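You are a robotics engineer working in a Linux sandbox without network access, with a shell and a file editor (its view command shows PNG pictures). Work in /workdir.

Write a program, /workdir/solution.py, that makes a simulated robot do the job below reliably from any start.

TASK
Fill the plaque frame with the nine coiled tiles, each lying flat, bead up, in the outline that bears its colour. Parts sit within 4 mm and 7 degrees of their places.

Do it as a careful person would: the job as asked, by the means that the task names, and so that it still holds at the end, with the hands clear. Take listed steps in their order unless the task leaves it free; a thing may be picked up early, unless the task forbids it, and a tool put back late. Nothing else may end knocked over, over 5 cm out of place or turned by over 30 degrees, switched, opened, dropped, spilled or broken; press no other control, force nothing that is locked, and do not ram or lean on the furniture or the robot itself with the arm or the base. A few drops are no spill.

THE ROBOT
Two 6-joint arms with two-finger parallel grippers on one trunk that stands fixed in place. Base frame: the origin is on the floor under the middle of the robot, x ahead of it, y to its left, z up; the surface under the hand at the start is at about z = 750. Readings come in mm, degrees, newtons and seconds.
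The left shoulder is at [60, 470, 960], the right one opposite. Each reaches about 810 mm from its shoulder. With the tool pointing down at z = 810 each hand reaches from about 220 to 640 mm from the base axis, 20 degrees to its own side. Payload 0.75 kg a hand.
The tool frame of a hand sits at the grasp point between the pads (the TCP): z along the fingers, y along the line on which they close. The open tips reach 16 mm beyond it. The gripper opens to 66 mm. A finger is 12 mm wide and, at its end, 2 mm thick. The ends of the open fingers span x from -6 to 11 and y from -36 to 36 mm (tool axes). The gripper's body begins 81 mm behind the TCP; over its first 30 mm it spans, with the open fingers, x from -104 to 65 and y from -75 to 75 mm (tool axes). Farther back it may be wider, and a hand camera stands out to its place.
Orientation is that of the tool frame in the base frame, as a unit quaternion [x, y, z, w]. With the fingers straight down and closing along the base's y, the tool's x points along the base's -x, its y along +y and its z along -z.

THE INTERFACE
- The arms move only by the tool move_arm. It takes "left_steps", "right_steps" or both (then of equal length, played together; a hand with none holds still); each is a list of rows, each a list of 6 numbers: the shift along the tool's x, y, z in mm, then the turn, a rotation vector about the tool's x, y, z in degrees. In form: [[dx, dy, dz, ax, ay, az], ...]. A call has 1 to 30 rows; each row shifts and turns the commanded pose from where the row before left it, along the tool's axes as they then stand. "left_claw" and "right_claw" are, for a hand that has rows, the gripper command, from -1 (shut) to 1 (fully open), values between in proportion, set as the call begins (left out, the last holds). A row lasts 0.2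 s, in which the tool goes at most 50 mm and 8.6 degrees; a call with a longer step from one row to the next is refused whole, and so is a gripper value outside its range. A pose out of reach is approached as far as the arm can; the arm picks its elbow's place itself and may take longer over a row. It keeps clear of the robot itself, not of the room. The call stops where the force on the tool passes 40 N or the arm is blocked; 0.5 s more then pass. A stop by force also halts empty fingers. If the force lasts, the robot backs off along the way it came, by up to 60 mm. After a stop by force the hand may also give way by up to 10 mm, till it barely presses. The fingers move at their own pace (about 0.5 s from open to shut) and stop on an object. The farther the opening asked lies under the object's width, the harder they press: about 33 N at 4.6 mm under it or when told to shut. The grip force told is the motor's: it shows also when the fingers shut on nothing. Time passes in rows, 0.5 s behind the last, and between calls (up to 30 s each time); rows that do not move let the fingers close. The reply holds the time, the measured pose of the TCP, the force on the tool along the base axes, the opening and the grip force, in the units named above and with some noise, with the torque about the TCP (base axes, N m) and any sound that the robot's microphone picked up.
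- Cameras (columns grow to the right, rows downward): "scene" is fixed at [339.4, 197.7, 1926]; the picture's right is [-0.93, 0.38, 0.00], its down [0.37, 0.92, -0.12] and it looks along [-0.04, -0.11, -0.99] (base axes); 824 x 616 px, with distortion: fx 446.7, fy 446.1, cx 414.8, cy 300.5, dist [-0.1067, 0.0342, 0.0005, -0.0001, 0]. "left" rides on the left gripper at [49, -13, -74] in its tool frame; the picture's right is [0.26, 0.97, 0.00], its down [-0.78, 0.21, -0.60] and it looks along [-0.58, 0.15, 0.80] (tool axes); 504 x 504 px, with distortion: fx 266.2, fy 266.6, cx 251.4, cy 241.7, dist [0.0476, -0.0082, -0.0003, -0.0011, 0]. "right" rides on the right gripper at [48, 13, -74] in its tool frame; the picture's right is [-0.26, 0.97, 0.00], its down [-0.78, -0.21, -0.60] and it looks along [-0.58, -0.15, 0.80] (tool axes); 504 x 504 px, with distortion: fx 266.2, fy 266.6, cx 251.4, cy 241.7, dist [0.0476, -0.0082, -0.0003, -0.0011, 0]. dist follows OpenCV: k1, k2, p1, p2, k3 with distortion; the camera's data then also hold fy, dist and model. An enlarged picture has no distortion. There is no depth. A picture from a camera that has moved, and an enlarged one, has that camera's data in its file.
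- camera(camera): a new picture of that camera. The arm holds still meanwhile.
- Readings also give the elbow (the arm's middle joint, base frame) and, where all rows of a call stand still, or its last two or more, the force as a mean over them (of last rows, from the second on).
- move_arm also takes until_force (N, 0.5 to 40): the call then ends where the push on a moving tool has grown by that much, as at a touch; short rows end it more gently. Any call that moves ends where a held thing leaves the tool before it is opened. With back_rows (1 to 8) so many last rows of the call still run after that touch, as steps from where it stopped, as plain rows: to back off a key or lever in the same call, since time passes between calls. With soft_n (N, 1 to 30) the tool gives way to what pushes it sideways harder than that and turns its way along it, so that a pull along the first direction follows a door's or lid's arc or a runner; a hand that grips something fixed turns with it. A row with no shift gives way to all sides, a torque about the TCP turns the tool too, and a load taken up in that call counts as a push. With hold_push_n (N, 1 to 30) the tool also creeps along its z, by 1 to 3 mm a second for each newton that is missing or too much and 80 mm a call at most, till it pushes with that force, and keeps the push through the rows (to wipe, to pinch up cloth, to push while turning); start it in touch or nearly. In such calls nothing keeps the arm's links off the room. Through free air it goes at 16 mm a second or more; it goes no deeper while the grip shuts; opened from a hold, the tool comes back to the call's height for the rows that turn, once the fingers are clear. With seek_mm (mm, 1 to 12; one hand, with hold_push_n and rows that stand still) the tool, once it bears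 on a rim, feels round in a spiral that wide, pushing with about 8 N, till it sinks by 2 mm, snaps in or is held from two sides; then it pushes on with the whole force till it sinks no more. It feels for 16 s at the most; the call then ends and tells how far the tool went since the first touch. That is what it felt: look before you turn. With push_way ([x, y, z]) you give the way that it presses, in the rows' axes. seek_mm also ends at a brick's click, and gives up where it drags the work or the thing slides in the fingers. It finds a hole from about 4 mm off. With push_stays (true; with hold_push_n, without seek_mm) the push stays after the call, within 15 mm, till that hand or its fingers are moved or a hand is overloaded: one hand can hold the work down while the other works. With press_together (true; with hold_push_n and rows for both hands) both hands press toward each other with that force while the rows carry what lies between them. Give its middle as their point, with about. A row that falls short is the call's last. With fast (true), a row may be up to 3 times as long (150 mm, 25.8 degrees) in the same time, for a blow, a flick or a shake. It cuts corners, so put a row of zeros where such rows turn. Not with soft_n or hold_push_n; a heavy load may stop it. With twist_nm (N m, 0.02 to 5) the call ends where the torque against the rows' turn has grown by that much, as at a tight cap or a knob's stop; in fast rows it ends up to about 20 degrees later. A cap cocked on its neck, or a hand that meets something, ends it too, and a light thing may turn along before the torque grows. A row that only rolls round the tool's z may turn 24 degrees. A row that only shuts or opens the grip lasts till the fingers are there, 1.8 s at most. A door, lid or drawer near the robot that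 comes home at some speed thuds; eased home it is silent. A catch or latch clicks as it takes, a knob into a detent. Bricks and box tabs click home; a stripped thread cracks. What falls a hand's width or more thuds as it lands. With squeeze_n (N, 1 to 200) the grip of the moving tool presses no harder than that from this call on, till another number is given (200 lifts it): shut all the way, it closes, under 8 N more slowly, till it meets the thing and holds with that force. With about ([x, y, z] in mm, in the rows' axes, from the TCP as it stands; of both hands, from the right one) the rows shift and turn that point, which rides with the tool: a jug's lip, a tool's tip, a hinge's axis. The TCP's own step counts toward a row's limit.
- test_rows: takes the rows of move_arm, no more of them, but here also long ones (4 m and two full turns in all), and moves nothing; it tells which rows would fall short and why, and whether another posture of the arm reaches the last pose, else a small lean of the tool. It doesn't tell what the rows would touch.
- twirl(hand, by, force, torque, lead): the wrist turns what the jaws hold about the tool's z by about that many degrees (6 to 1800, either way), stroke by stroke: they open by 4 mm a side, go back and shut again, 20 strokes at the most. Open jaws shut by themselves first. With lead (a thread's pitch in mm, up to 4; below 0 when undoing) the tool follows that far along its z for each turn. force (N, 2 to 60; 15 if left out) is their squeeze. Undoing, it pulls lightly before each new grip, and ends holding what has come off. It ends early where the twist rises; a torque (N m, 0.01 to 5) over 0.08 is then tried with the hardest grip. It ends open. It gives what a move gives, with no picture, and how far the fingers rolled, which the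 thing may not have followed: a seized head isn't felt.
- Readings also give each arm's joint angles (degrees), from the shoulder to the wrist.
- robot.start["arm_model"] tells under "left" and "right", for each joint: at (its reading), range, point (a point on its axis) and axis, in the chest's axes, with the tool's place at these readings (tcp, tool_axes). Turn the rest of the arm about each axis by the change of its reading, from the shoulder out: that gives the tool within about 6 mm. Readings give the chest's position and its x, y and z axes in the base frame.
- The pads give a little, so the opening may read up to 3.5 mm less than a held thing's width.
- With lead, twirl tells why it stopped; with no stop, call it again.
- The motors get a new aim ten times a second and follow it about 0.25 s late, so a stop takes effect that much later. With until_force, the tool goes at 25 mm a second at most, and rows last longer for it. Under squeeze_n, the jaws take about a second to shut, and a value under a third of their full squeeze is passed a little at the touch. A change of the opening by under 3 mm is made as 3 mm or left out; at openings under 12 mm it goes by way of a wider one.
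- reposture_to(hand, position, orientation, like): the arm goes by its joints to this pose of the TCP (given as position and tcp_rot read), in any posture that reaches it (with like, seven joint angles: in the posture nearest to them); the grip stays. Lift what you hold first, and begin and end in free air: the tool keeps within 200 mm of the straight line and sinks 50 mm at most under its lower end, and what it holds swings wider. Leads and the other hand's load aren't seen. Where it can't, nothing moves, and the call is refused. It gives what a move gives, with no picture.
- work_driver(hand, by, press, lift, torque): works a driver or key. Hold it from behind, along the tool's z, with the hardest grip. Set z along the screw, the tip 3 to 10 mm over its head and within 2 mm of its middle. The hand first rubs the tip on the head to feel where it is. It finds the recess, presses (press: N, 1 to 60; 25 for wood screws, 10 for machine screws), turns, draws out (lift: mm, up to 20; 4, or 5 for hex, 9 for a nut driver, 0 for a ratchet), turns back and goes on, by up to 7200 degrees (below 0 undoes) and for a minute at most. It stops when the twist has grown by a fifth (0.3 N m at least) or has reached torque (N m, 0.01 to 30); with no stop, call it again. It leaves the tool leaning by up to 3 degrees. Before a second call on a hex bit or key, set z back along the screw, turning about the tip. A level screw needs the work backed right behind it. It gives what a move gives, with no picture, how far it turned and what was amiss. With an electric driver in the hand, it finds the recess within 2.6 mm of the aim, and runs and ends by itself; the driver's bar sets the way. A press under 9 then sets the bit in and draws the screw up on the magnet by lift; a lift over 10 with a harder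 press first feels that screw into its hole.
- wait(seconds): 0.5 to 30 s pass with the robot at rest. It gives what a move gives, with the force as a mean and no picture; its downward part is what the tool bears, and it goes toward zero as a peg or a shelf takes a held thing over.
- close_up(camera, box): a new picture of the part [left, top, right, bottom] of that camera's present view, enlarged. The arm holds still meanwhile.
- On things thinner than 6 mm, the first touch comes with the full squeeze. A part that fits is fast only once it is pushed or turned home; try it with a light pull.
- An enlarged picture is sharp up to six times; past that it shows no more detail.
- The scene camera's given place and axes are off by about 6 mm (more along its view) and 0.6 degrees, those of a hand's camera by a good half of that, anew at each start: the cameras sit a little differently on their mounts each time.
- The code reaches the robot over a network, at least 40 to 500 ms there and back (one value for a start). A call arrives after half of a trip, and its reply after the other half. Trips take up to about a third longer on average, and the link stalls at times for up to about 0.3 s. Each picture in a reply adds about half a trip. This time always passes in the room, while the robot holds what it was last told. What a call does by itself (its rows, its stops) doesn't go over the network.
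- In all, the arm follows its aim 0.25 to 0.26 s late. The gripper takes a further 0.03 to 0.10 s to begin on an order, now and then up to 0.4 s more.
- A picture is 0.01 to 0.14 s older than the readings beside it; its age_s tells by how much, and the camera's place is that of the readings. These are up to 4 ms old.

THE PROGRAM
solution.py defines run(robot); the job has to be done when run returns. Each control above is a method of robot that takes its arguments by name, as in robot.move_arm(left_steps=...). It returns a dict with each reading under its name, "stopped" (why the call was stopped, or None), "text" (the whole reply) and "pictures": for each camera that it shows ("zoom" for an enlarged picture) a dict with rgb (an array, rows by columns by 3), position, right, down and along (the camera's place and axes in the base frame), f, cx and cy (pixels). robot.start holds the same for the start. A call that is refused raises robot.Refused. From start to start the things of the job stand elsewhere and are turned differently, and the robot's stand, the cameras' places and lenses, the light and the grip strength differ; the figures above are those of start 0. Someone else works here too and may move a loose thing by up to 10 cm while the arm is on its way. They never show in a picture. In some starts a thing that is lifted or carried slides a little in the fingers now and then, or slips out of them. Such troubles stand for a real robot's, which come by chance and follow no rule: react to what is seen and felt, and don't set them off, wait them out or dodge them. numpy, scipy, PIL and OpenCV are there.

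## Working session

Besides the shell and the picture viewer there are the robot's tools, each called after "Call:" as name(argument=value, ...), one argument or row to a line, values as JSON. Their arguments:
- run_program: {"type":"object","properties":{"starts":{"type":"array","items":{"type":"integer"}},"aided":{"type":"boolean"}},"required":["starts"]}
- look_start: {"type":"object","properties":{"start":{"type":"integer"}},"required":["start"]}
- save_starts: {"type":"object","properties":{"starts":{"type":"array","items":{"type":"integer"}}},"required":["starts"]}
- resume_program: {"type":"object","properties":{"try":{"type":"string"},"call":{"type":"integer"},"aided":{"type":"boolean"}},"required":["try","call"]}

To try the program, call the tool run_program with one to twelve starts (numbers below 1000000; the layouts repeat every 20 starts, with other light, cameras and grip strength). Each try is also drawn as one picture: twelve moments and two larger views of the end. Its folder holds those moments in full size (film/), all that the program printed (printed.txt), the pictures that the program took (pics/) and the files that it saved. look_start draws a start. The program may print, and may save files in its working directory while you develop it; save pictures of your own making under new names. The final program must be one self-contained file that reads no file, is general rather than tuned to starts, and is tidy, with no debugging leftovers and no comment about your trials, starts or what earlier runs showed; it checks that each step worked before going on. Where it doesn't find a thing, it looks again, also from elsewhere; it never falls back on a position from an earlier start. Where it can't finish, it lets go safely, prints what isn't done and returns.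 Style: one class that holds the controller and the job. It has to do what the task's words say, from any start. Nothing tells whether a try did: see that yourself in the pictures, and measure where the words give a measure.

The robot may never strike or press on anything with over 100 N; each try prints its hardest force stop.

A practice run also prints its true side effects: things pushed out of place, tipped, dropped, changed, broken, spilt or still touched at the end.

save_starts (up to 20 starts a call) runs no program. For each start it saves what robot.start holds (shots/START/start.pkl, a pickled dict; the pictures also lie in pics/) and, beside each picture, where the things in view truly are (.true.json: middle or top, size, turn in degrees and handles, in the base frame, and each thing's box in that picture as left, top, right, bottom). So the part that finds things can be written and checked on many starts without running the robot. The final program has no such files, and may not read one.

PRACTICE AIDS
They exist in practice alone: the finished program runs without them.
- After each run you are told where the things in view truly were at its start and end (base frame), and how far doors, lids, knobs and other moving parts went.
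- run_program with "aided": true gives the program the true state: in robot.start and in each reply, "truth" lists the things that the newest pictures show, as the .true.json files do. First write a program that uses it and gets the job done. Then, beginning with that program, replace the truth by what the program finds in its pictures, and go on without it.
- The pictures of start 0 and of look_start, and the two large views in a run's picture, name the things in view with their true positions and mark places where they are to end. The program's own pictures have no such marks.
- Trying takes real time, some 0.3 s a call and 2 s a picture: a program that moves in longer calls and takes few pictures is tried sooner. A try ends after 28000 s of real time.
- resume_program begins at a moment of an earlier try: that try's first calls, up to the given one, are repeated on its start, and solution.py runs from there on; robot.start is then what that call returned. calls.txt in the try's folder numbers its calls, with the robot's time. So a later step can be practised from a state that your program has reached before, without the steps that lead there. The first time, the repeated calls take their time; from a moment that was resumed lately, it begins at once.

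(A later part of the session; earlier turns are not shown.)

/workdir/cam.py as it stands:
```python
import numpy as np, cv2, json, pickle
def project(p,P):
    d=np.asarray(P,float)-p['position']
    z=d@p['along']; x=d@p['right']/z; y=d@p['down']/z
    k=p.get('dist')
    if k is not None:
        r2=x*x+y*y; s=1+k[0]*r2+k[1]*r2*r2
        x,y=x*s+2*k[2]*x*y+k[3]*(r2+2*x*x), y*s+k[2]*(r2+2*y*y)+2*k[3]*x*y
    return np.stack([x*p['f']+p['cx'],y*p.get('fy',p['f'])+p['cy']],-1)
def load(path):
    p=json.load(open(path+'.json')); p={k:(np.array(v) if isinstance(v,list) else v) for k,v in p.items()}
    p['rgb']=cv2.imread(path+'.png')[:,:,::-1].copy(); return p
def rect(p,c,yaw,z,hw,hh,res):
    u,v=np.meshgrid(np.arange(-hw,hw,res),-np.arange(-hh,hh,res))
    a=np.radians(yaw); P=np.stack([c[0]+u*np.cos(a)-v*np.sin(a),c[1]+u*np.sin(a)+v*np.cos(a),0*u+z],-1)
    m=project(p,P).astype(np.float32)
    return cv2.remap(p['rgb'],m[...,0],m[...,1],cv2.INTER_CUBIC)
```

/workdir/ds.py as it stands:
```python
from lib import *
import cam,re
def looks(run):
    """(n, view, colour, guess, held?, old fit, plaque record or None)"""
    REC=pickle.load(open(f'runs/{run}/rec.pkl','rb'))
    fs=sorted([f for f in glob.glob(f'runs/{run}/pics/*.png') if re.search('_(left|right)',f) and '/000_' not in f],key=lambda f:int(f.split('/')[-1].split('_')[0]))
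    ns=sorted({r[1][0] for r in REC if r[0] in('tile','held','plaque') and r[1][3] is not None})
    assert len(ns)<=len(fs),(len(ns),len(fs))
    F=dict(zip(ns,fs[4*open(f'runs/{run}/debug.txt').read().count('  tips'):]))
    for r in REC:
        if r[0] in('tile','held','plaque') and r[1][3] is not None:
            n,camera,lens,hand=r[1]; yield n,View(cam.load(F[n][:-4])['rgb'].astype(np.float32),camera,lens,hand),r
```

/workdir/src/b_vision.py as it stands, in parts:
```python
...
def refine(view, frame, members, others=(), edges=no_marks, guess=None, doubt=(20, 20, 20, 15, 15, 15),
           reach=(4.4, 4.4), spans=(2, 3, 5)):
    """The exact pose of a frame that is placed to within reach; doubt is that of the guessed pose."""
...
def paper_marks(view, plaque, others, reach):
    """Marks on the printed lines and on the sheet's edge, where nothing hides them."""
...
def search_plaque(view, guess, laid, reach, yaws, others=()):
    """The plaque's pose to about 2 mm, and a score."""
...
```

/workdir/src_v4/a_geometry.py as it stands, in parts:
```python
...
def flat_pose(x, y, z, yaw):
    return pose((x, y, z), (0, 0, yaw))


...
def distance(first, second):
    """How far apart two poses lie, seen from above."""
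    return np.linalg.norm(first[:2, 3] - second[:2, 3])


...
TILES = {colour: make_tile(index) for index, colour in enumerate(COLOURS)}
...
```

View /workdir/v1.png

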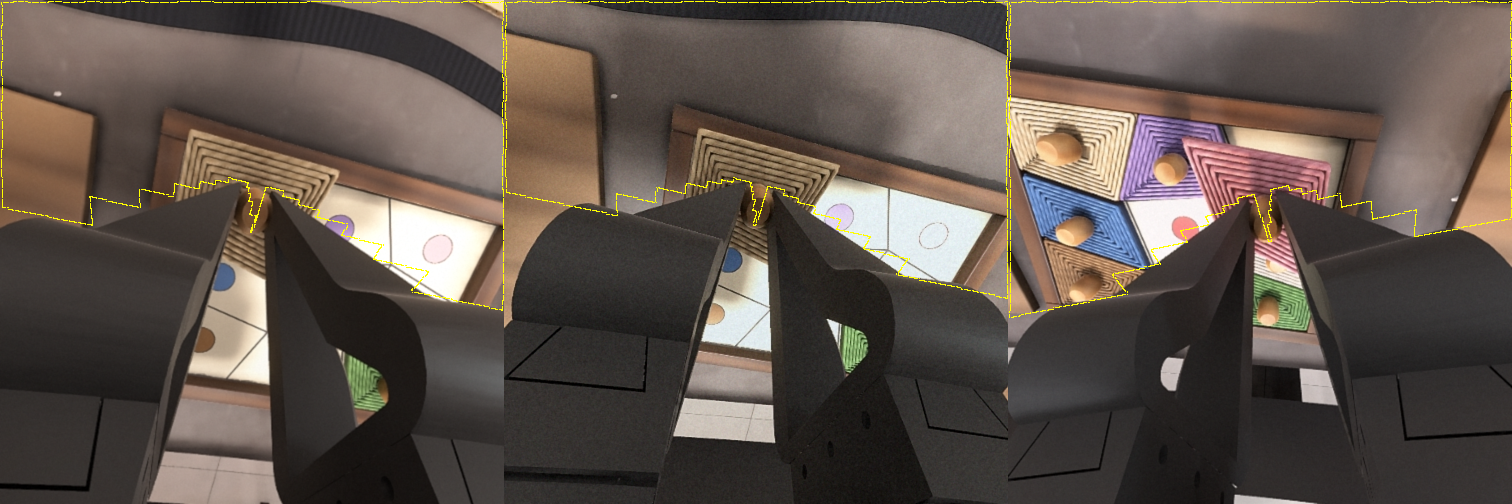

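```bash
cd /workdir && cat > t46.py <<'E'
from ds import *
import sys
rng=np.random.default_rng(0)
def see_plaque(view,laid,covers,guess,reach):
    def edges(frame,width): return paper_marks(view,frame,covers+[(t,frame@l) for t,l in laid],width)
    place=search_plaque(view,guess,laid,reach,range(-6,7,2),covers)[0] if reach else guess
    return refine(view,place,laid,covers,edges,guess,(20,20,6,3,3,10) if reach else (1,1,1,.5,.5,.5))
for run in sys.argv[1:]:
    last=-100
    for n,view,r in looks(run):
        if r[0]=='plaque' and len(r[5])>1:
            old=r[6]; cov=[(TILES[c],l) for c,l in r[4]]; laid=[(TILES[c],l) for c,l in r[2]]
            guess,doubt=r[5][:2]
            if view.lens[0]>400 or doubt[0]<5 or n-last<45: continue
            last=n; o=''
            for k in range(5):
                a=rng.uniform(0,6.28); d=rng.uniform(20,100)
                g=old[0]@flat_pose(d*np.cos(a),d*np.sin(a),0,rng.normal()*4)
                f=see_plaque(view,laid,cov,g,35); e=distance(f.pose,old[0])
                o+=' | d%3.0f e%3.0f %.2f/%3.0f%s'%(d,e,f.score,f.support,'*' if e>2 and f.score>.5 else ' ')
            print(run,n,len(laid),o,flush=True)
E
(python3 t46.py 022_start30 022_start21 > o1.txt &  python3 t46.py 022_start37 022_start24 > o2.txt; wait); cat o1.txt o2.txt
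```

```text
022_start30 59 0  | d 42 e  0 0.89/111  | d 85 e 65 0.12/ 91  | d 78 e 70 0.11/ 48  | d 85 e 71 0.22/110  | d 23 e  0 0.89/111 
022_start30 129 1  | d 89 e 59 0.06/155  | d 54 e 59 0.05/160  | d 74 e 80 0.14/126  | d 51 e  0 0.92/ 56  | d 75 e 72 0.28/ 60 
022_start30 189 1  | d 51 e  1 0.92/ 55  | d 62 e 61 0.24/  2  | d 91 e 69 0.26/ 21  | d 66 e 55 0.05/168  | d 47 e  1 0.92/ 55 
022_start30 248 1  | d 38 e  1 0.92/ 54  | d 87 e 78 0.13/105  | d 90 e110 0.05/250  | d 32 e  1 0.92/ 54  | d 38 e  1 0.92/ 54 
022_start30 306 1  | d 36 e  1 0.92/ 54  | d 44 e  1 0.92/ 54  | d 95 e 59 0.08/161  | d 70 e 81 0.17/100  | d 96 e 91 0.11/125 
022_start30 364 1  | d 96 e 72 0.27/ 59  | d 60 e 60 0.24/  2  | d 53 e 25 0.20/ 29  | d 95 e 95 0.00/  0  | d 94 e 94 0.00/  0 
022_start30 422 1  | d 89 e 82 0.07/125  | d 32 e  1 0.92/ 58  | d 86 e 70 0.14/ 46  | d 84 e104 0.07/240  | d 63 e 57 0.11/176 
022_start30 482 2  | d 23 e  0 0.63/ 15  | d 22 e  0 0.63/ 15  | d 81 e 80 0.07/  0  | d 25 e  0 0.63/ 15  | d 48 e 43 0.47/  5 
022_start30 548 2  | d 65 e 64 0.34/  4  | d 91 e 91 0.00/  0  | d 43 e  0 0.67/ 18  | d 85 e 79 0.03/137  | d 53 e 53 0.00/  4 
022_start30 614 2  | d 97 e 71 0.08/162  | d 68 e 39 0.29/ 64  | d 53 e  0 0.72/ 20  | d 86 e 83 0.31/  3  | d 21 e  0 0.71/ 20 
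022_start30 680 2  | d 72 e 72 0.00/  0  | d 96 e 49 0.07/ 43  | d 25 e  0 0.77/ 24  | d 59 e 14 0.43/ 39  | d 45 e  0 0.77/ 24 
022_start30 746 2  | d 91 e 91 0.00/  4  | d100 e 45 0.37/ 51  | d 90 e 60 0.42/ 18  | d 97 e 59 0.09/ 72  | d 89 e 58 0.02/ 48 
022_start30 812 2  | d 74 e 74 0.00/  0  | d 52 e 45 0.45/ 37  | d 66 e104 0.01/150  | d 62 e 56 0.12/ 94  | d 66 e 66 0.00/  0 
022_start30 886 2  | d 98 e 99 0.23/ 99  | d 35 e  0 0.86/ 76  | d 66 e 51 0.13/ 65  | d 26 e  0 0.86/ 76  | d 25 e  0 0.85/ 76 
022_start30 976 4  | d 52 e 11 0.34/276  | d 93 e 79 0.08/122  | d 30 e  0 0.84/257  | d 90 e 83 0.02/224  | d 33 e  0 0.84/257 
022_start30 1023 5  | d 77 e 64 0.05/276  | d 83 e 50 0.06/289  | d 36 e  0 0.72/216  | d 99 e117 0.13/214  | d 84 e 69 0.05/ 95 
022_start21 52 0  | d 68 e 46 0.14/137  | d 25 e  0 0.95/103  | d 46 e  0 0.95/103  | d 59 e 46 0.15/131  | d 27 e  0 0.95/103 
022_start21 109 2  | d 84 e 82 0.20/  5  | d 38 e  0 0.87/ 65  | d 63 e 66 0.10/143  | d 20 e  0 0.87/ 65  | d 31 e  0 0.87/ 65 
022_start21 189 4  | d 99 e 75 0.05/  9  | d 98 e126 0.21/175  | d 80 e 76 0.08/368  | d 89 e123 0.22/169  | d 81 e 89 0.14/284 
022_start21 282 5  | d 51 e  0 0.84/218  | d 54 e  0 0.84/218  | d 30 e  0 0.84/218  | d 86 e 86 0.28/149  | d 23 e  0 0.84/218 
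022_start21 334 6  | d 86 e 82 0.22/122  | d100 e 49 0.12/170  | d 51 e  8 0.33/345  | d 67 e 76 0.21/140  | d 42 e  0 0.83/356 
022_start21 393 7  | d 65 e 44 0.12/441  | d 27 e  0 0.81/506  | d 34 e  0 0.81/506  | d 46 e  0 0.81/506  | d 61 e 40 0.08/473 
022_start37 51 0  | d 42 e  0 0.88/133  | d 85 e 62 0.22/110  | d 78 e 72 0.08/ 82  | d 85 e 58 0.23/113  | d 23 e  0 0.88/133 
022_start37 108 1  | d 89 e 58 0.05/149  | d 54 e 56 0.05/126  | d 74 e 84 0.12/124  | d 51 e  0 0.86/ 40  | d 75 e 62 0.22/ 65 
022_start37 164 1  | d 51 e 51 0.00/  0  | d 62 e 62 0.00/  0  | d 91 e 92 0.18/ 76  | d 66 e 75 0.14/199  | d 47 e  3 0.69/ 28*
022_start37 220 1  | d 38 e  1 0.71/ 22  | d 87 e 85 0.12/ 99  | d 90 e118 0.12/264  | d 32 e  1 0.70/ 26  | d 38 e  0 0.71/ 22 
022_start37 276 1  | d 36 e  3 0.81/ 24* | d 44 e  3 0.82/ 23* | d 95 e101 0.03/211  | d 70 e 83 0.10/100  | d 96 e 82 0.08/136 
022_start37 360 1  | d 96 e 69 0.44/ 32  | d 60 e 60 0.00/  0  | d 53 e 53 0.00/  0  | d 95 e 95 0.00/  0  | d 94 e 94 0.00/  0 
022_start37 436 1  | d 89 e 89 0.38/ 29  | d 32 e  3 0.81/ 22* | d 86 e 86 0.00/  0  | d 84 e 69 0.09/155  | d 63 e 69 0.07/134 
022_start37 537 2  | d 23 e  0 0.77/107  | d 22 e  0 0.77/106  | d 81 e 77 0.11/ 74  | d 25 e  0 0.77/107  | d 48 e  0 0.76/107 
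022_start37 627 4  | d 65 e 26 0.26/189  | d 91 e 54 0.14/322  | d 43 e  0 0.86/218  | d 85 e118 0.20/202  | d 53 e 10 0.45/220 
022_start37 688 5  | d 97 e 85 0.23/181  | d 68 e 85 0.22/181  | d 53 e  3 0.52/309* | d 86 e 83 0.09/359  | d 21 e  0 0.84/325 
022_start37 737 6  | d 72 e 87 0.16/217  | d 96 e 53 0.11/311  | d 25 e  0 0.83/317  | d 59 e 13 0.29/328  | d 45 e  0 0.83/317 
022_start24 57 0  | d 91 e 85 0.20/ 83  | d100 e 81 0.09/ 16  | d 90 e 84 0.08/132  | d 97 e 56 0.07/ 81  | d 89 e107 0.34/ 71 
022_start24 108 1  | d 74 e 60 0.12/ 70  | d 52 e  0 0.92/ 77  | d 66 e 90 0.38/ 50  | d 62 e  3 0.48/ 80  | d 66 e 70 0.27/ 17 
022_start24 167 3  | d 98 e 64 0.09/157  | d 35 e  0 0.70/166  | d 66 e 55 0.23/102  | d 26 e  0 0.69/166  | d 25 e  0 0.69/166 
022_start24 254 5  | d 52 e 10 0.39/346  | d 93 e 68 0.05/273  | d 30 e  0 0.83/358  | d 90 e 75 0.14/227  | d 33 e  0 0.83/358 
022_start24 304 6  | d 77 e 95 0.20/172  | d 83 e 82 0.10/236  | d 36 e  0 0.74/311  | d 99 e127 0.23/106  | d 84 e 68 0.02/186 
022_start24 353 7  | d 68 e 47 0.14/188  | d 25 e  0 0.83/267  | d 46 e  3 0.59/272* | d 59 e 49 0.11/187  | d 27 e  0 0.83/267 
022_start24 402 8  | d 84 e 41 0.25/229  | d 38 e  0 0.81/520  | d 63 e 51 0.13/397  | d 20 e  0 0.81/520  | d 31 e  0 0.81/520 
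```

```bash
cd /workdir && grep -n -B12 -A3 '^!!' runs/022_start37/debug.txt | cut -c1-220 | head -90; grep -c touch runs/02*/debug.txt
```

```text
287-  seat beige [ 1.49 -1.5   0.  ] room 2.74
288-  #276 held beige score 0.79 sup 57 bead [2.85 0.29 9.59] turned [-0.34  0.02  1.23] 0.3
289-  search_plaque 0.09 [0.14 2.4  0.   0.   0.   0.  ]
290-  #276 plaque score 0.28 sup 11 [314.91 169.35 758.    -0.    -0.   -93.46] moved [-0.6   0.04  0.   -0.   -0.   -0.17]
291-#276 SETBACK <run_path>.Setback: the plaque is not where it was
292-  search_plaque 0.92 [-1.2   0.07  0.    0.    0.    0.  ]
293-  #280 plaque score 0.71 sup 443 [315.51 169.31 758.02   0.01  -0.02 -93.28] moved [ 1.2  -0.07  0.02  0.01 -0.02  0.  ]
294-  #280 fit_tile green score 0.88 sup 130 [266.06 110.76 758.     0.     0.   -92.56] moved [-0.  0.  0.  0.  0. -0.]
295-   steer 20 [ 1.46 -0.73  0.89  0.01 -0.08 -0.22]
296-   steer 9 [-1.12 -0.85 -0.79 -0.03 -0.05 -0.01]
297-   touch [-0.67 -0.51  1.15 -0.3  -0.02 -0.16] [0.2, 0.1, 2.1]
298-   touch [-1.12 -0.17  2.46 -0.36  0.12 -0.07] [-1.3, 3.2, 26.0]
299:!! 287 move_arm stopped in row 4 (left hand): the force on the tool passed its limit at 51 N (the readings are from after the stop); the commanded pose is now the measured one ['clock: 571.2', "left joints allow a tu
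300-  search_plaque 0.92 [-1.2   0.07  0.    0.    0.   -0.  ]
301-  #291 plaque score 0.71 sup 443 [315.51 169.31 758.02   0.01  -0.02 -93.28] moved [ 1.2  -0.07  0.02  0.01 -0.02 -0.  ]
302-  #291 fit_tile green score 0.88 sup 130 [266.06 110.76 758.     0.     0.   -92.56] moved [ 0. -0.  0.  0.  0.  0.]
303-   steer 20 [ 0.51 -0.2   0.7  -0.19  0.05  0.14]
304-   steer 9 [-0.2  -1.07  0.18 -0.48  0.08  0.17]
305-   touch [ 1.4  -0.71 -0.28 -0.53  0.22  0.09] [1.4, 0.3, 1.9]
306-   touch [ 0.38  0.47  1.64 -0.75  0.02 -0.14] [-0.6, 0.7, 20.1]
307:!! 298 move_arm stopped in row 4 (left hand): the force on the tool passed its limit at 47 N (the readings are from after the stop); the commanded pose is now the measured one ['clock: 590.0', "left joints allow a tu
308-   grip 38.0 37.8 [ 0.14 -0.36 -0.01  0.11 -0.12 -0.13]
309-  search_plaque 0.92 [-1.2   0.07  0.    0.    0.    0.  ]
310-  #303 plaque score 0.71 sup 443 [315.51 169.31 758.03   0.01  -0.01 -93.28] moved [ 1.2  -0.07  0.03  0.01 -0.01 -0.  ]
--
328-  seat beige [ 1.49 -1.5   0.  ] room 2.74
329-  #318 held beige score 0.79 sup 54 bead [1.55 0.33 9.68] turned [-0.32  0.01  1.12] 0.3
330-  search_plaque 0.07 [0.21 3.59 0.   0.   0.   0.  ]
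331-  #318 plaque score 0.20 sup 5 [315.46 169.31 758.     0.    -0.   -92.89] moved [-0.05  0.    0.    0.   -0.    0.39]
332-#318 SETBACK <run_path>.Setback: the plaque is not where it was
333-  search_plaque 0.92 [-1.2   0.07  0.    0.    0.    0.  ]
334-  #322 plaque score 0.71 sup 443 [315.51 169.31 758.02   0.01  -0.02 -93.28] moved [ 1.2  -0.07  0.02  0.01 -0.02  0.  ]
335-  #322 fit_tile green score 0.88 sup 130 [266.06 110.76 758.     0.     0.   -92.56] moved [-0.    0.    0.    0.    0.   -0.01]
336-   steer 20 [ 1.14 -0.19 -0.31 -0.25 -0.27 -0.03]
337-   steer 9 [ 1.    0.66  1.33 -0.39 -0.25 -0.1 ]
338-   touch [-0.71 -1.01 -1.35 -0.6  -0.1  -0.19] [1.0, 0.3, 3.5]
339-   touch [-1.05 -0.99  2.49 -0.73  0.04 -0.06] [-2.8, 1.4, 32.6]
340:!! 329 move_arm stopped in row 4 (left hand): the force on the tool passed its limit at 47 N (the readings are from after the stop); the commanded pose is now the measured one ['clock: 649.6', "left joints allow a tu
341-  search_plaque 0.92 [-1.2   0.07  0.    0.    0.    0.  ]
342-  #333 plaque score 0.71 sup 443 [315.51 169.31 758.03   0.01  -0.02 -93.28] moved [ 1.2  -0.07  0.03  0.01 -0.02 -0.  ]
343-  #333 fit_tile green score 0.88 sup 130 [266.06 110.76 758.     0.     0.   -92.56] moved [0. 0. 0. 0. 0. 0.]
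--
367-  seat beige [ 1.49 -1.5   0.  ] room 2.74
368-  #360 held beige score 0.78 sup 57 bead [2.49 0.24 9.98] turned [-0.29  0.01  1.06] 0.3
369-  search_plaque 0.08 [0. 0. 0. 0. 0. 0.]
370-  #360 plaque score 0.27 sup 10 [315.63 169.3  758.     0.     0.   -93.08] moved [ 0.12 -0.01 -0.    0.    0.    0.2 ]
371-#360 SETBACK <run_path>.Setback: the plaque is not where it was
372-  search_plaque 0.92 [-1.2   0.07  0.    0.    0.    0.  ]
373-  #364 plaque score 0.71 sup 443 [315.51 169.31 758.03   0.01  -0.02 -93.28] moved [ 1.2  -0.07  0.03  0.01 -0.02 -0.  ]
374-  #364 fit_tile green score 0.88 sup 130 [266.06 110.76 758.     0.     0.   -92.56] moved [ 0. -0.  0.  0.  0.  0.]
375-   steer 20 [ 0.91 -1.1   0.1  -0.07 -0.02 -0.04]
376-   steer 9 [ 0.08 -1.33 -0.54 -0.08 -0.01  0.19]
377-   touch [-0.78  0.09 -1.27 -0.27  0.03  0.11] [0.8, -0.3, 3.0]
378-   touch [-0.96  0.13  2.05 -0.4   0.04  0.34] [-3.9, 2.0, 32.0]
379:!! 371 move_arm stopped in row 4 (left hand): the force on the tool passed its limit at 53 N (the readings are from after the stop); the commanded pose is now the measured one ['clock: 726.8', "left joints allow a tu
380-  search_plaque 0.92 [-1.2   0.07  0.    0.    0.   -0.  ]
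381-  #375 plaque score 0.71 sup 443 [315.51 169.31 758.02   0.01  -0.02 -93.28] moved [ 1.2  -0.07  0.02  0.01 -0.02  0.  ]
382-  #375 fit_tile green score 0.88 sup 130 [266.06 110.76 758.     0.     0.   -92.56] moved [ 0. -0.  0.  0.  0. -0.]
383-   steer 20 [-0.34 -1.02 -0.34 -0.21 -0.13 -0.04]
384-   steer 9 [ 0.2  -0.35  0.54 -0.19 -0.    0.21]
385-   touch [ 0.35 -0.21  1.96 -0.33  0.02  0.15] [1.2, 0.2, 2.8]
386-   touch [-0.43 -0.71  0.47 -0.45  0.04  0.1 ] [0.1, 1.8, 18.3]
387:!! 382 move_arm stopped in row 4 (left hand): the force on the tool passed its limit at 41 N (the readings are from after the stop); the commanded pose is now the measured one ['clock: 745.6', "left joints allow a tu
388-   grip 38.0 37.8 [ 0.23  0.34  0.03  0.12  0.11 -0.01]
389-  search_plaque 0.92 [-1.2   0.07  0.    0.    0.   -0.  ]
390-  #387 plaque score 0.71 sup 443 [315.52 169.31 758.03   0.01  -0.01 -93.28] moved [ 1.2  -0.07  0.03  0.01 -0.01 -0.  ]
--
409-  #403 held beige score 0.80 sup 52 bead [ 0.82  0.08 10.44] turned [ 0.07 -0.   -0.25] 0.3
410-  search_plaque 0.08 [ 1.34  2.33  0.    0.    0.   -0.  ]
411-  #403 plaque score 0.27 sup 10 [316.1  169.28 758.     0.     0.   -92.91] moved [ 0.58 -0.03 -0.    0.    0.    0.38]
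412-#403 SETBACK <run_path>.Setback: the plaque is not where it was
413-  search_plaque 0.92 [-1.2   0.07  0.    0.    0.   -0.  ]
414-  #407 plaque score 0.71 sup 443 [315.51 169.31 758.02   0.01  -0.02 -93.28] moved [ 1.2  -0.07  0.02  0.01 -0.02  0.  ]
415-  #407 fit_tile green score 0.88 sup 130 [266.06 110.76 758.     0.     0.   -92.57] moved [-0.    0.01  0.    0.    0.   -0.  ]
416-   steer 20 [ 0.72  0.36  0.76 -0.39 -0.04 -0.29]
417-   steer 9 [-0.64 -0.61 -0.39 -0.56  0.09 -0.28]
418-   touch [-0.23 -0.93 -0.11 -0.7  -0.   -0.23] [1.0, 0.0, 2.7]
419-   touch [-0.44 -0.67  2.04 -0.79  0.01 -0.48] [-0.9, 0.9, 21.0]
420-   touch [-2.15 -1.38  3.62 -0.98  0.61 -0.48] [-6.1, 0.9, 37.6]
421:!! 415 move_arm stopped in row 1 (left hand): the force on the tool passed its limit at 40 N (the readings are from after the stop); the commanded pose is now the measured one ['clock: 807.1', "left joints allow a tu
422-   grip 38.0 38.4 [-0.76  0.45  0.6  -0.26  0.13 -0.08]
423-  search_plaque 0.92 [-1.2   0.07  0.    0.    0.    0.  ]
424-  #420 plaque score 0.71 sup 443 [315.51 169.31 758.02   0.    -0.02 -93.28] moved [ 1.2  -0.07  0.02  0.   -0.02 -0.  ]
runs/020_start1/debug.txt:15
runs/020_start18/debug.txt:12
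runs/020_start4/debug.txt:19
runs/020_start9/debug.txt:15
runs/021_start20/debug.txt:14
runs/021_start22/debug.txt:17
runs/021_start25/debug.txt:20
runs/021_start26/debug.txt:24
runs/021_start28/debug.txt:15
runs/021_start31/debug.txt:18
runs/021_start32/debug.txt:14
runs/021_start33/debug.txt:15
runs/022_start21/debug.txt:18
runs/022_start23/debug.txt:18
runs/022_start24/debug.txt:17
runs/022_start27/debug.txt:15
runs/022_start29/debug.txt:13
runs/022_start30/debug.txt:59
runs/022_start34/debug.txt:18
runs/022_start35/debug.txt:14
runs/022_start36/debug.txt:12
runs/022_start37/debug.txt:48
```

```bash
cd /workdir && for r in runs/021_* runs/022_start2* runs/022_start3[056]; do awk -v r=$r '/PLAN/{relay=($0~/relay/); if(relay) print r, $0} /steer 9|touch/{ if(relay) print "     ",$0}' $r/debug.txt; done | cut -c1-200 | head -90
```

```text
runs/021_start20 #184 PLAN blue right take [417, -155, 785, -3, 0, 135] put [271, -94, 785, 0, 0, 59] relay tilt 3
         steer 9 [ 0.19 -0.12  0.04  0.05  0.28  0.28]
         touch [0.53 0.58 3.39 0.36 0.16 0.39] [-0.7, -1.4, 13.0]
runs/021_start20 #244 PLAN purple right take [274, -207, 783, -2, 0, -19] put [273, -98, 785, 0, 0, -130] relay tilt 2
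         steer 9 [ 0.01  0.76  0.51 -0.39  0.08  0.34]
         touch [-0.66 -0.65  2.32 -0.29  0.07  0.52] [-0.8, -2.1, 9.6]
         touch [ 0.67 -0.61  7.26  0.01 -0.11  0.43] [-0.8, -2.2, 14.7]
runs/021_start22 #174 PLAN purple right take [241, -79, 783, 2, 10, -69] put [309, -39, 784, -3, -8, 100] relay tilt 2
         steer 9 [ 0.1  -0.25  1.06  0.05 -0.18  0.07]
         touch [ 0.05 -0.28  0.29  0.04 -0.22  0.  ] [1.3, 1.2, 1.5]
         touch [ 0.36 -0.47  2.7   0.03 -0.23 -0.01] [-0.8, -1.0, 7.5]
runs/021_start22 #235 PLAN white right take [333, -206, 784, 1, 1, 92] put [281, -42, 785, 0, 0, -133] relay tilt 1
         steer 9 [ 0.94 -0.02  0.32  0.19  0.1  -0.17]
         touch [ 0.22 -0.02 -0.36  0.27 -0.01 -0.25] [0.2, 1.4, 1.8]
         touch [ 0.54 -0.43  3.23  0.27 -0.02 -0.1 ] [0.9, 0.4, 7.1]
runs/021_start22 #286 PLAN yellow right take [241, -269, 785, 0, 9, -46] put [282, -37, 784, -7, 4, -3] relay tilt 1
         steer 9 [ 0.04 -1.17 -0.01  0.12  0.12 -0.05]
         touch [-0.64 -0.2   0.8   0.12  0.1   0.05] [1.0, -0.4, 5.9]
         touch [-0.25 -0.39  4.91  0.28  0.06  0.2 ] [-2.7, -4.3, 9.5]
runs/021_start22 #334 PLAN blue right take [364, -321, 781, 9, -4, 98] put [281, -44, 784, 8, 1, -143] relay tilt 16
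         steer 9 [-0.1   0.05  0.3  -0.12 -0.17 -0.38]
         touch [-0.97  0.24 -0.63 -0.32 -0.09 -0.26] [0.3, 0.3, 1.5]
         touch [-0.3   0.13  3.09 -0.14 -0.25 -0.12] [-1.9, -3.1, 10.1]
runs/021_start25 #159 PLAN blue right take [475, -54, 784, 15, -3, -136] put [331, 9, 784, -3, -15, 110] relay tilt 3
         steer 9 [-0.66  2.15 -0.79  0.26  0.06  0.52]
         touch [-0.16  0.43  1.13  0.26  0.05  0.5 ] [0.0, 0.5, 3.0]
         touch [ 0.56  0.41  4.43  0.4  -0.1   0.16] [-2.4, -2.6, 8.5]
runs/021_start25 #213 PLAN purple right take [371, -133, 783, -1, -1, 131] put [334, -15, 785, 0, 0, 81] relay tilt 2
         steer 9 [-0.1   1.31  0.52 -0.15 -0.16 -0.03]
         touch [ 1.43 -0.16 -0.55 -0.04 -0.22 -0.07] [0.4, 1.7, 5.0]
         touch [ 1.75 -0.14  4.14  0.17 -0.3  -0.08] [-0.8, 0.3, 11.4]
runs/021_start25 #273 PLAN yellow right take [343, -240, 785, -1, 0, 89] put [334, -16, 785, 0, 0, 121] relay tilt 1
         steer 9 [ 0.84  2.46  0.07 -0.03 -0.02  0.27]
         touch [-0.73 -0.2   0.51 -0.02 -0.04  0.1 ] [-0.5, 0.6, 4.4]
         touch [ 0.09 -0.04  5.5   0.2  -0.16 -0.13] [-1.3, -1.5, 8.7]
runs/021_start25 #322 PLAN white right take [490, -309, 784, -3, -8, 139] put [332, 8, 784, 0, -8, 120] relay tilt 1
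         steer 9 [-1.01 -0.1   0.71 -0.04 -0.08 -0.07]
         touch [-0.23 -0.31  2.74 -0.04 -0.1  -0.11] [-1.7, -3.9, 8.2]
runs/021_start26 #164 PLAN purple right take [367, -67, 780, -7, -5, 70] put [344, -4, 784, 8, 0, -149] relay tilt 1
         steer 9 [-1.01  1.08 -0.16  0.02 -0.19  0.11]
         touch [ 0.56 -0.13 -0.79  0.01 -0.19  0.12] [-0.7, -0.6, 5.7]
         touch [ 1.27  0.09  3.67  0.25 -0.45  0.27] [0.2, -0.7, 8.8]
runs/021_start26 #216 PLAN blue right take [494, -73, 783, 8, -3, -142] put [341, 1, 784, -3, -8, 101] relay tilt 2
         steer 9 [ 0.07  0.04  0.63 -0.09 -0.17  0.4 ]
         touch [-0.47  1.1  -0.62 -0.2  -0.02  0.64] [0.2, 0.5, 1.4]
         touch [-0.18  0.53  1.19 -0.1  -0.15  0.66] [-0.6, 0.6, 1.9]
         touch [ 1.18 -0.    5.11  0.1  -0.3   0.68] [-1.2, -0.6, 8.2]
runs/021_start26 #269 PLAN yellow right take [353, -241, 784, -6, -5, 88] put [388, -9, 784, 1, -8, 135] relay tilt 0
         steer 9 [ 0.84  2.59  1.98 -0.16 -0.06  0.26]
         touch [-0.61  0.99  0.32 -0.16  0.07  0.07] [0.6, 1.4, 1.9]
         touch [ 0.29  0.86  4.13 -0.04 -0.03  0.19] [-1.2, -2.9, 8.9]
runs/021_start26 #406 PLAN white right take [491, -261, 783, 9, -1, -117] put [388, -8, 784, 0, -8, 125] relay tilt 1
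         steer 9 [ 0.36 -0.42  0.93  0.18 -0.3   0.38]
         touch [-0.64  0.27  0.39  0.07 -0.28  0.53] [-0.6, 0.2, 2.5]
         touch [-0.12  0.    2.5   0.18 -0.39  0.55] [-2.0, -0.3, 5.4]
runs/021_start26 #468 PLAN white right take [406, -79, 781, -6, -6, 85] put [388, -9, 784, 1, -8, 135] relay tilt 1
         steer 9 [-0.85  1.12  0.13 -0.06  0.22 -0.13]
         touch [ 0.58 -0.26 -0.01 -0.07  0.23  0.02] [-0.3, 0.3, 2.6]
         touch [ 1.05 -0.4   2.48 -0.07  0.23  0.02] [-1.1, -1.6, 6.2]
         touch [ 2.44 -0.45  6.51  0.45 -0.28  0.08] [2.0, 3.4, 11.2]
runs/021_start28 #205 PLAN blue right take [414, -88, 786, 1, 0, 89] put [320, -50, 785, 0, 0, -138] relay tilt 1
         steer 9 [-0.09  0.78 -0.   -0.16  0.19 -0.27]
         touch [-0.24 -0.17  1.12 -0.    0.2  -0.11] [-0.3, 0.2, 6.3]
         touch [ 1.23 -0.47  4.93  0.19 -0.11  0.06] [-2.3, -2.7, 11.5]
runs/021_start28 #259 PLAN white right take [458, -182, 785, -1, 0, 141] put [318, -48, 785, 0, 0, 111] relay tilt 1
         steer 9 [ 0.01 -0.54  0.3   0.11  0.04 -0.04]
         touch [ 0.09  0.66  1.01  0.11  0.04 -0.04] [0.3, 1.8, 7.2]
         touch [ 1.36  0.88  5.33  0.56 -0.12 -0.04] [0.1, -1.3, 10.3]
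runs/021_start28 #311 PLAN yellow right take [369, -236, 786, -1, 0, 139] put [318, -47, 785, 0, 0, 81] relay tilt 1
         steer 9 [-0.11 -0.89 -0.23 -0.17 -0.1   0.05]
         touch [ 0.25  0.24  1.88 -0.17 -0.1   0.05] [-0.5, 0.3, 6.8]
         touch [ 1.63  0.19  5.98  0.16 -0.22 -0.05] [-3.2, -3.5, 11.5]
runs/021_start31 #172 PLAN purple right take [283, -100, 785, 2, 0, -130] put [310, -31, 785, 0, 0, 80] relay tilt 2
         steer 9 [-0.49  0.22  0.66 -0.24 -0.13 -0.07]
         touch [ 0.    0.19  1.08 -0.24 -0.14 -0.1 ] [-0.1, 0.4, 7.1]
         touch [ 1.06  0.11  5.46  0.19 -0.3  -0.26] [-0.4, 0.7, 9.8]
runs/021_start31 #233 PLAN blue right take [397, -112, 785, 1, -2, 88] put [302, -33, 785, 0, 0, 139] relay tilt 2
         steer 9 [-0.04 -0.25  0.19  0.21 -0.13  0.07]
         touch [-0.71  0.56  0.41  0.19 -0.02  0.06] [1.0, 1.1, 4.3]
         touch [-0.01  0.44  4.61  0.32 -0.12  0.06] [-0.7, -2.6, 11.2]
runs/021_start31 #341 PLAN white right take [396, -210, 784, 0, 0, 143] put [304, -30, 785, 0, 0, 29] relay tilt 0
         steer 9 [ 0.42  1.55 -0.35 -0.12  0.35  0.3 ]
         touch [-0.1  -0.13  0.76 -0.04  0.27  0.29] [0.0, 0.5, 6.7]
         touch [ 0.89 -0.07  4.93  0.2   0.02  0.29] [0.0, 0.8, 10.5]
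runs/021_start31 #391 PLAN yellow right take [265, -239, 786, 0, 0, 19] put [303, -30, 785, 0, 0, 69] relay tilt 0
         steer 9 [-0.38 -0.63 -0.24 -0.14 -0.21  0.1 ]
         touch [ 0.54 -0.02  1.47 -0.14 -0.22  0.09] [0.7, 0.3, 5.3]
         touch [ 1.45 -0.24  5.55  0.12 -0.47  0.09] [1.1, 2.9, 10.4]
runs/021_start32 #149 PLAN blue right take [440, -90, 784, 2, 3, 136] put [294, -48, 785, 0, 0, 129] relay tilt 3
         steer 9 [ 0.34  0.38  1.35 -0.27  0.25  0.11]
```

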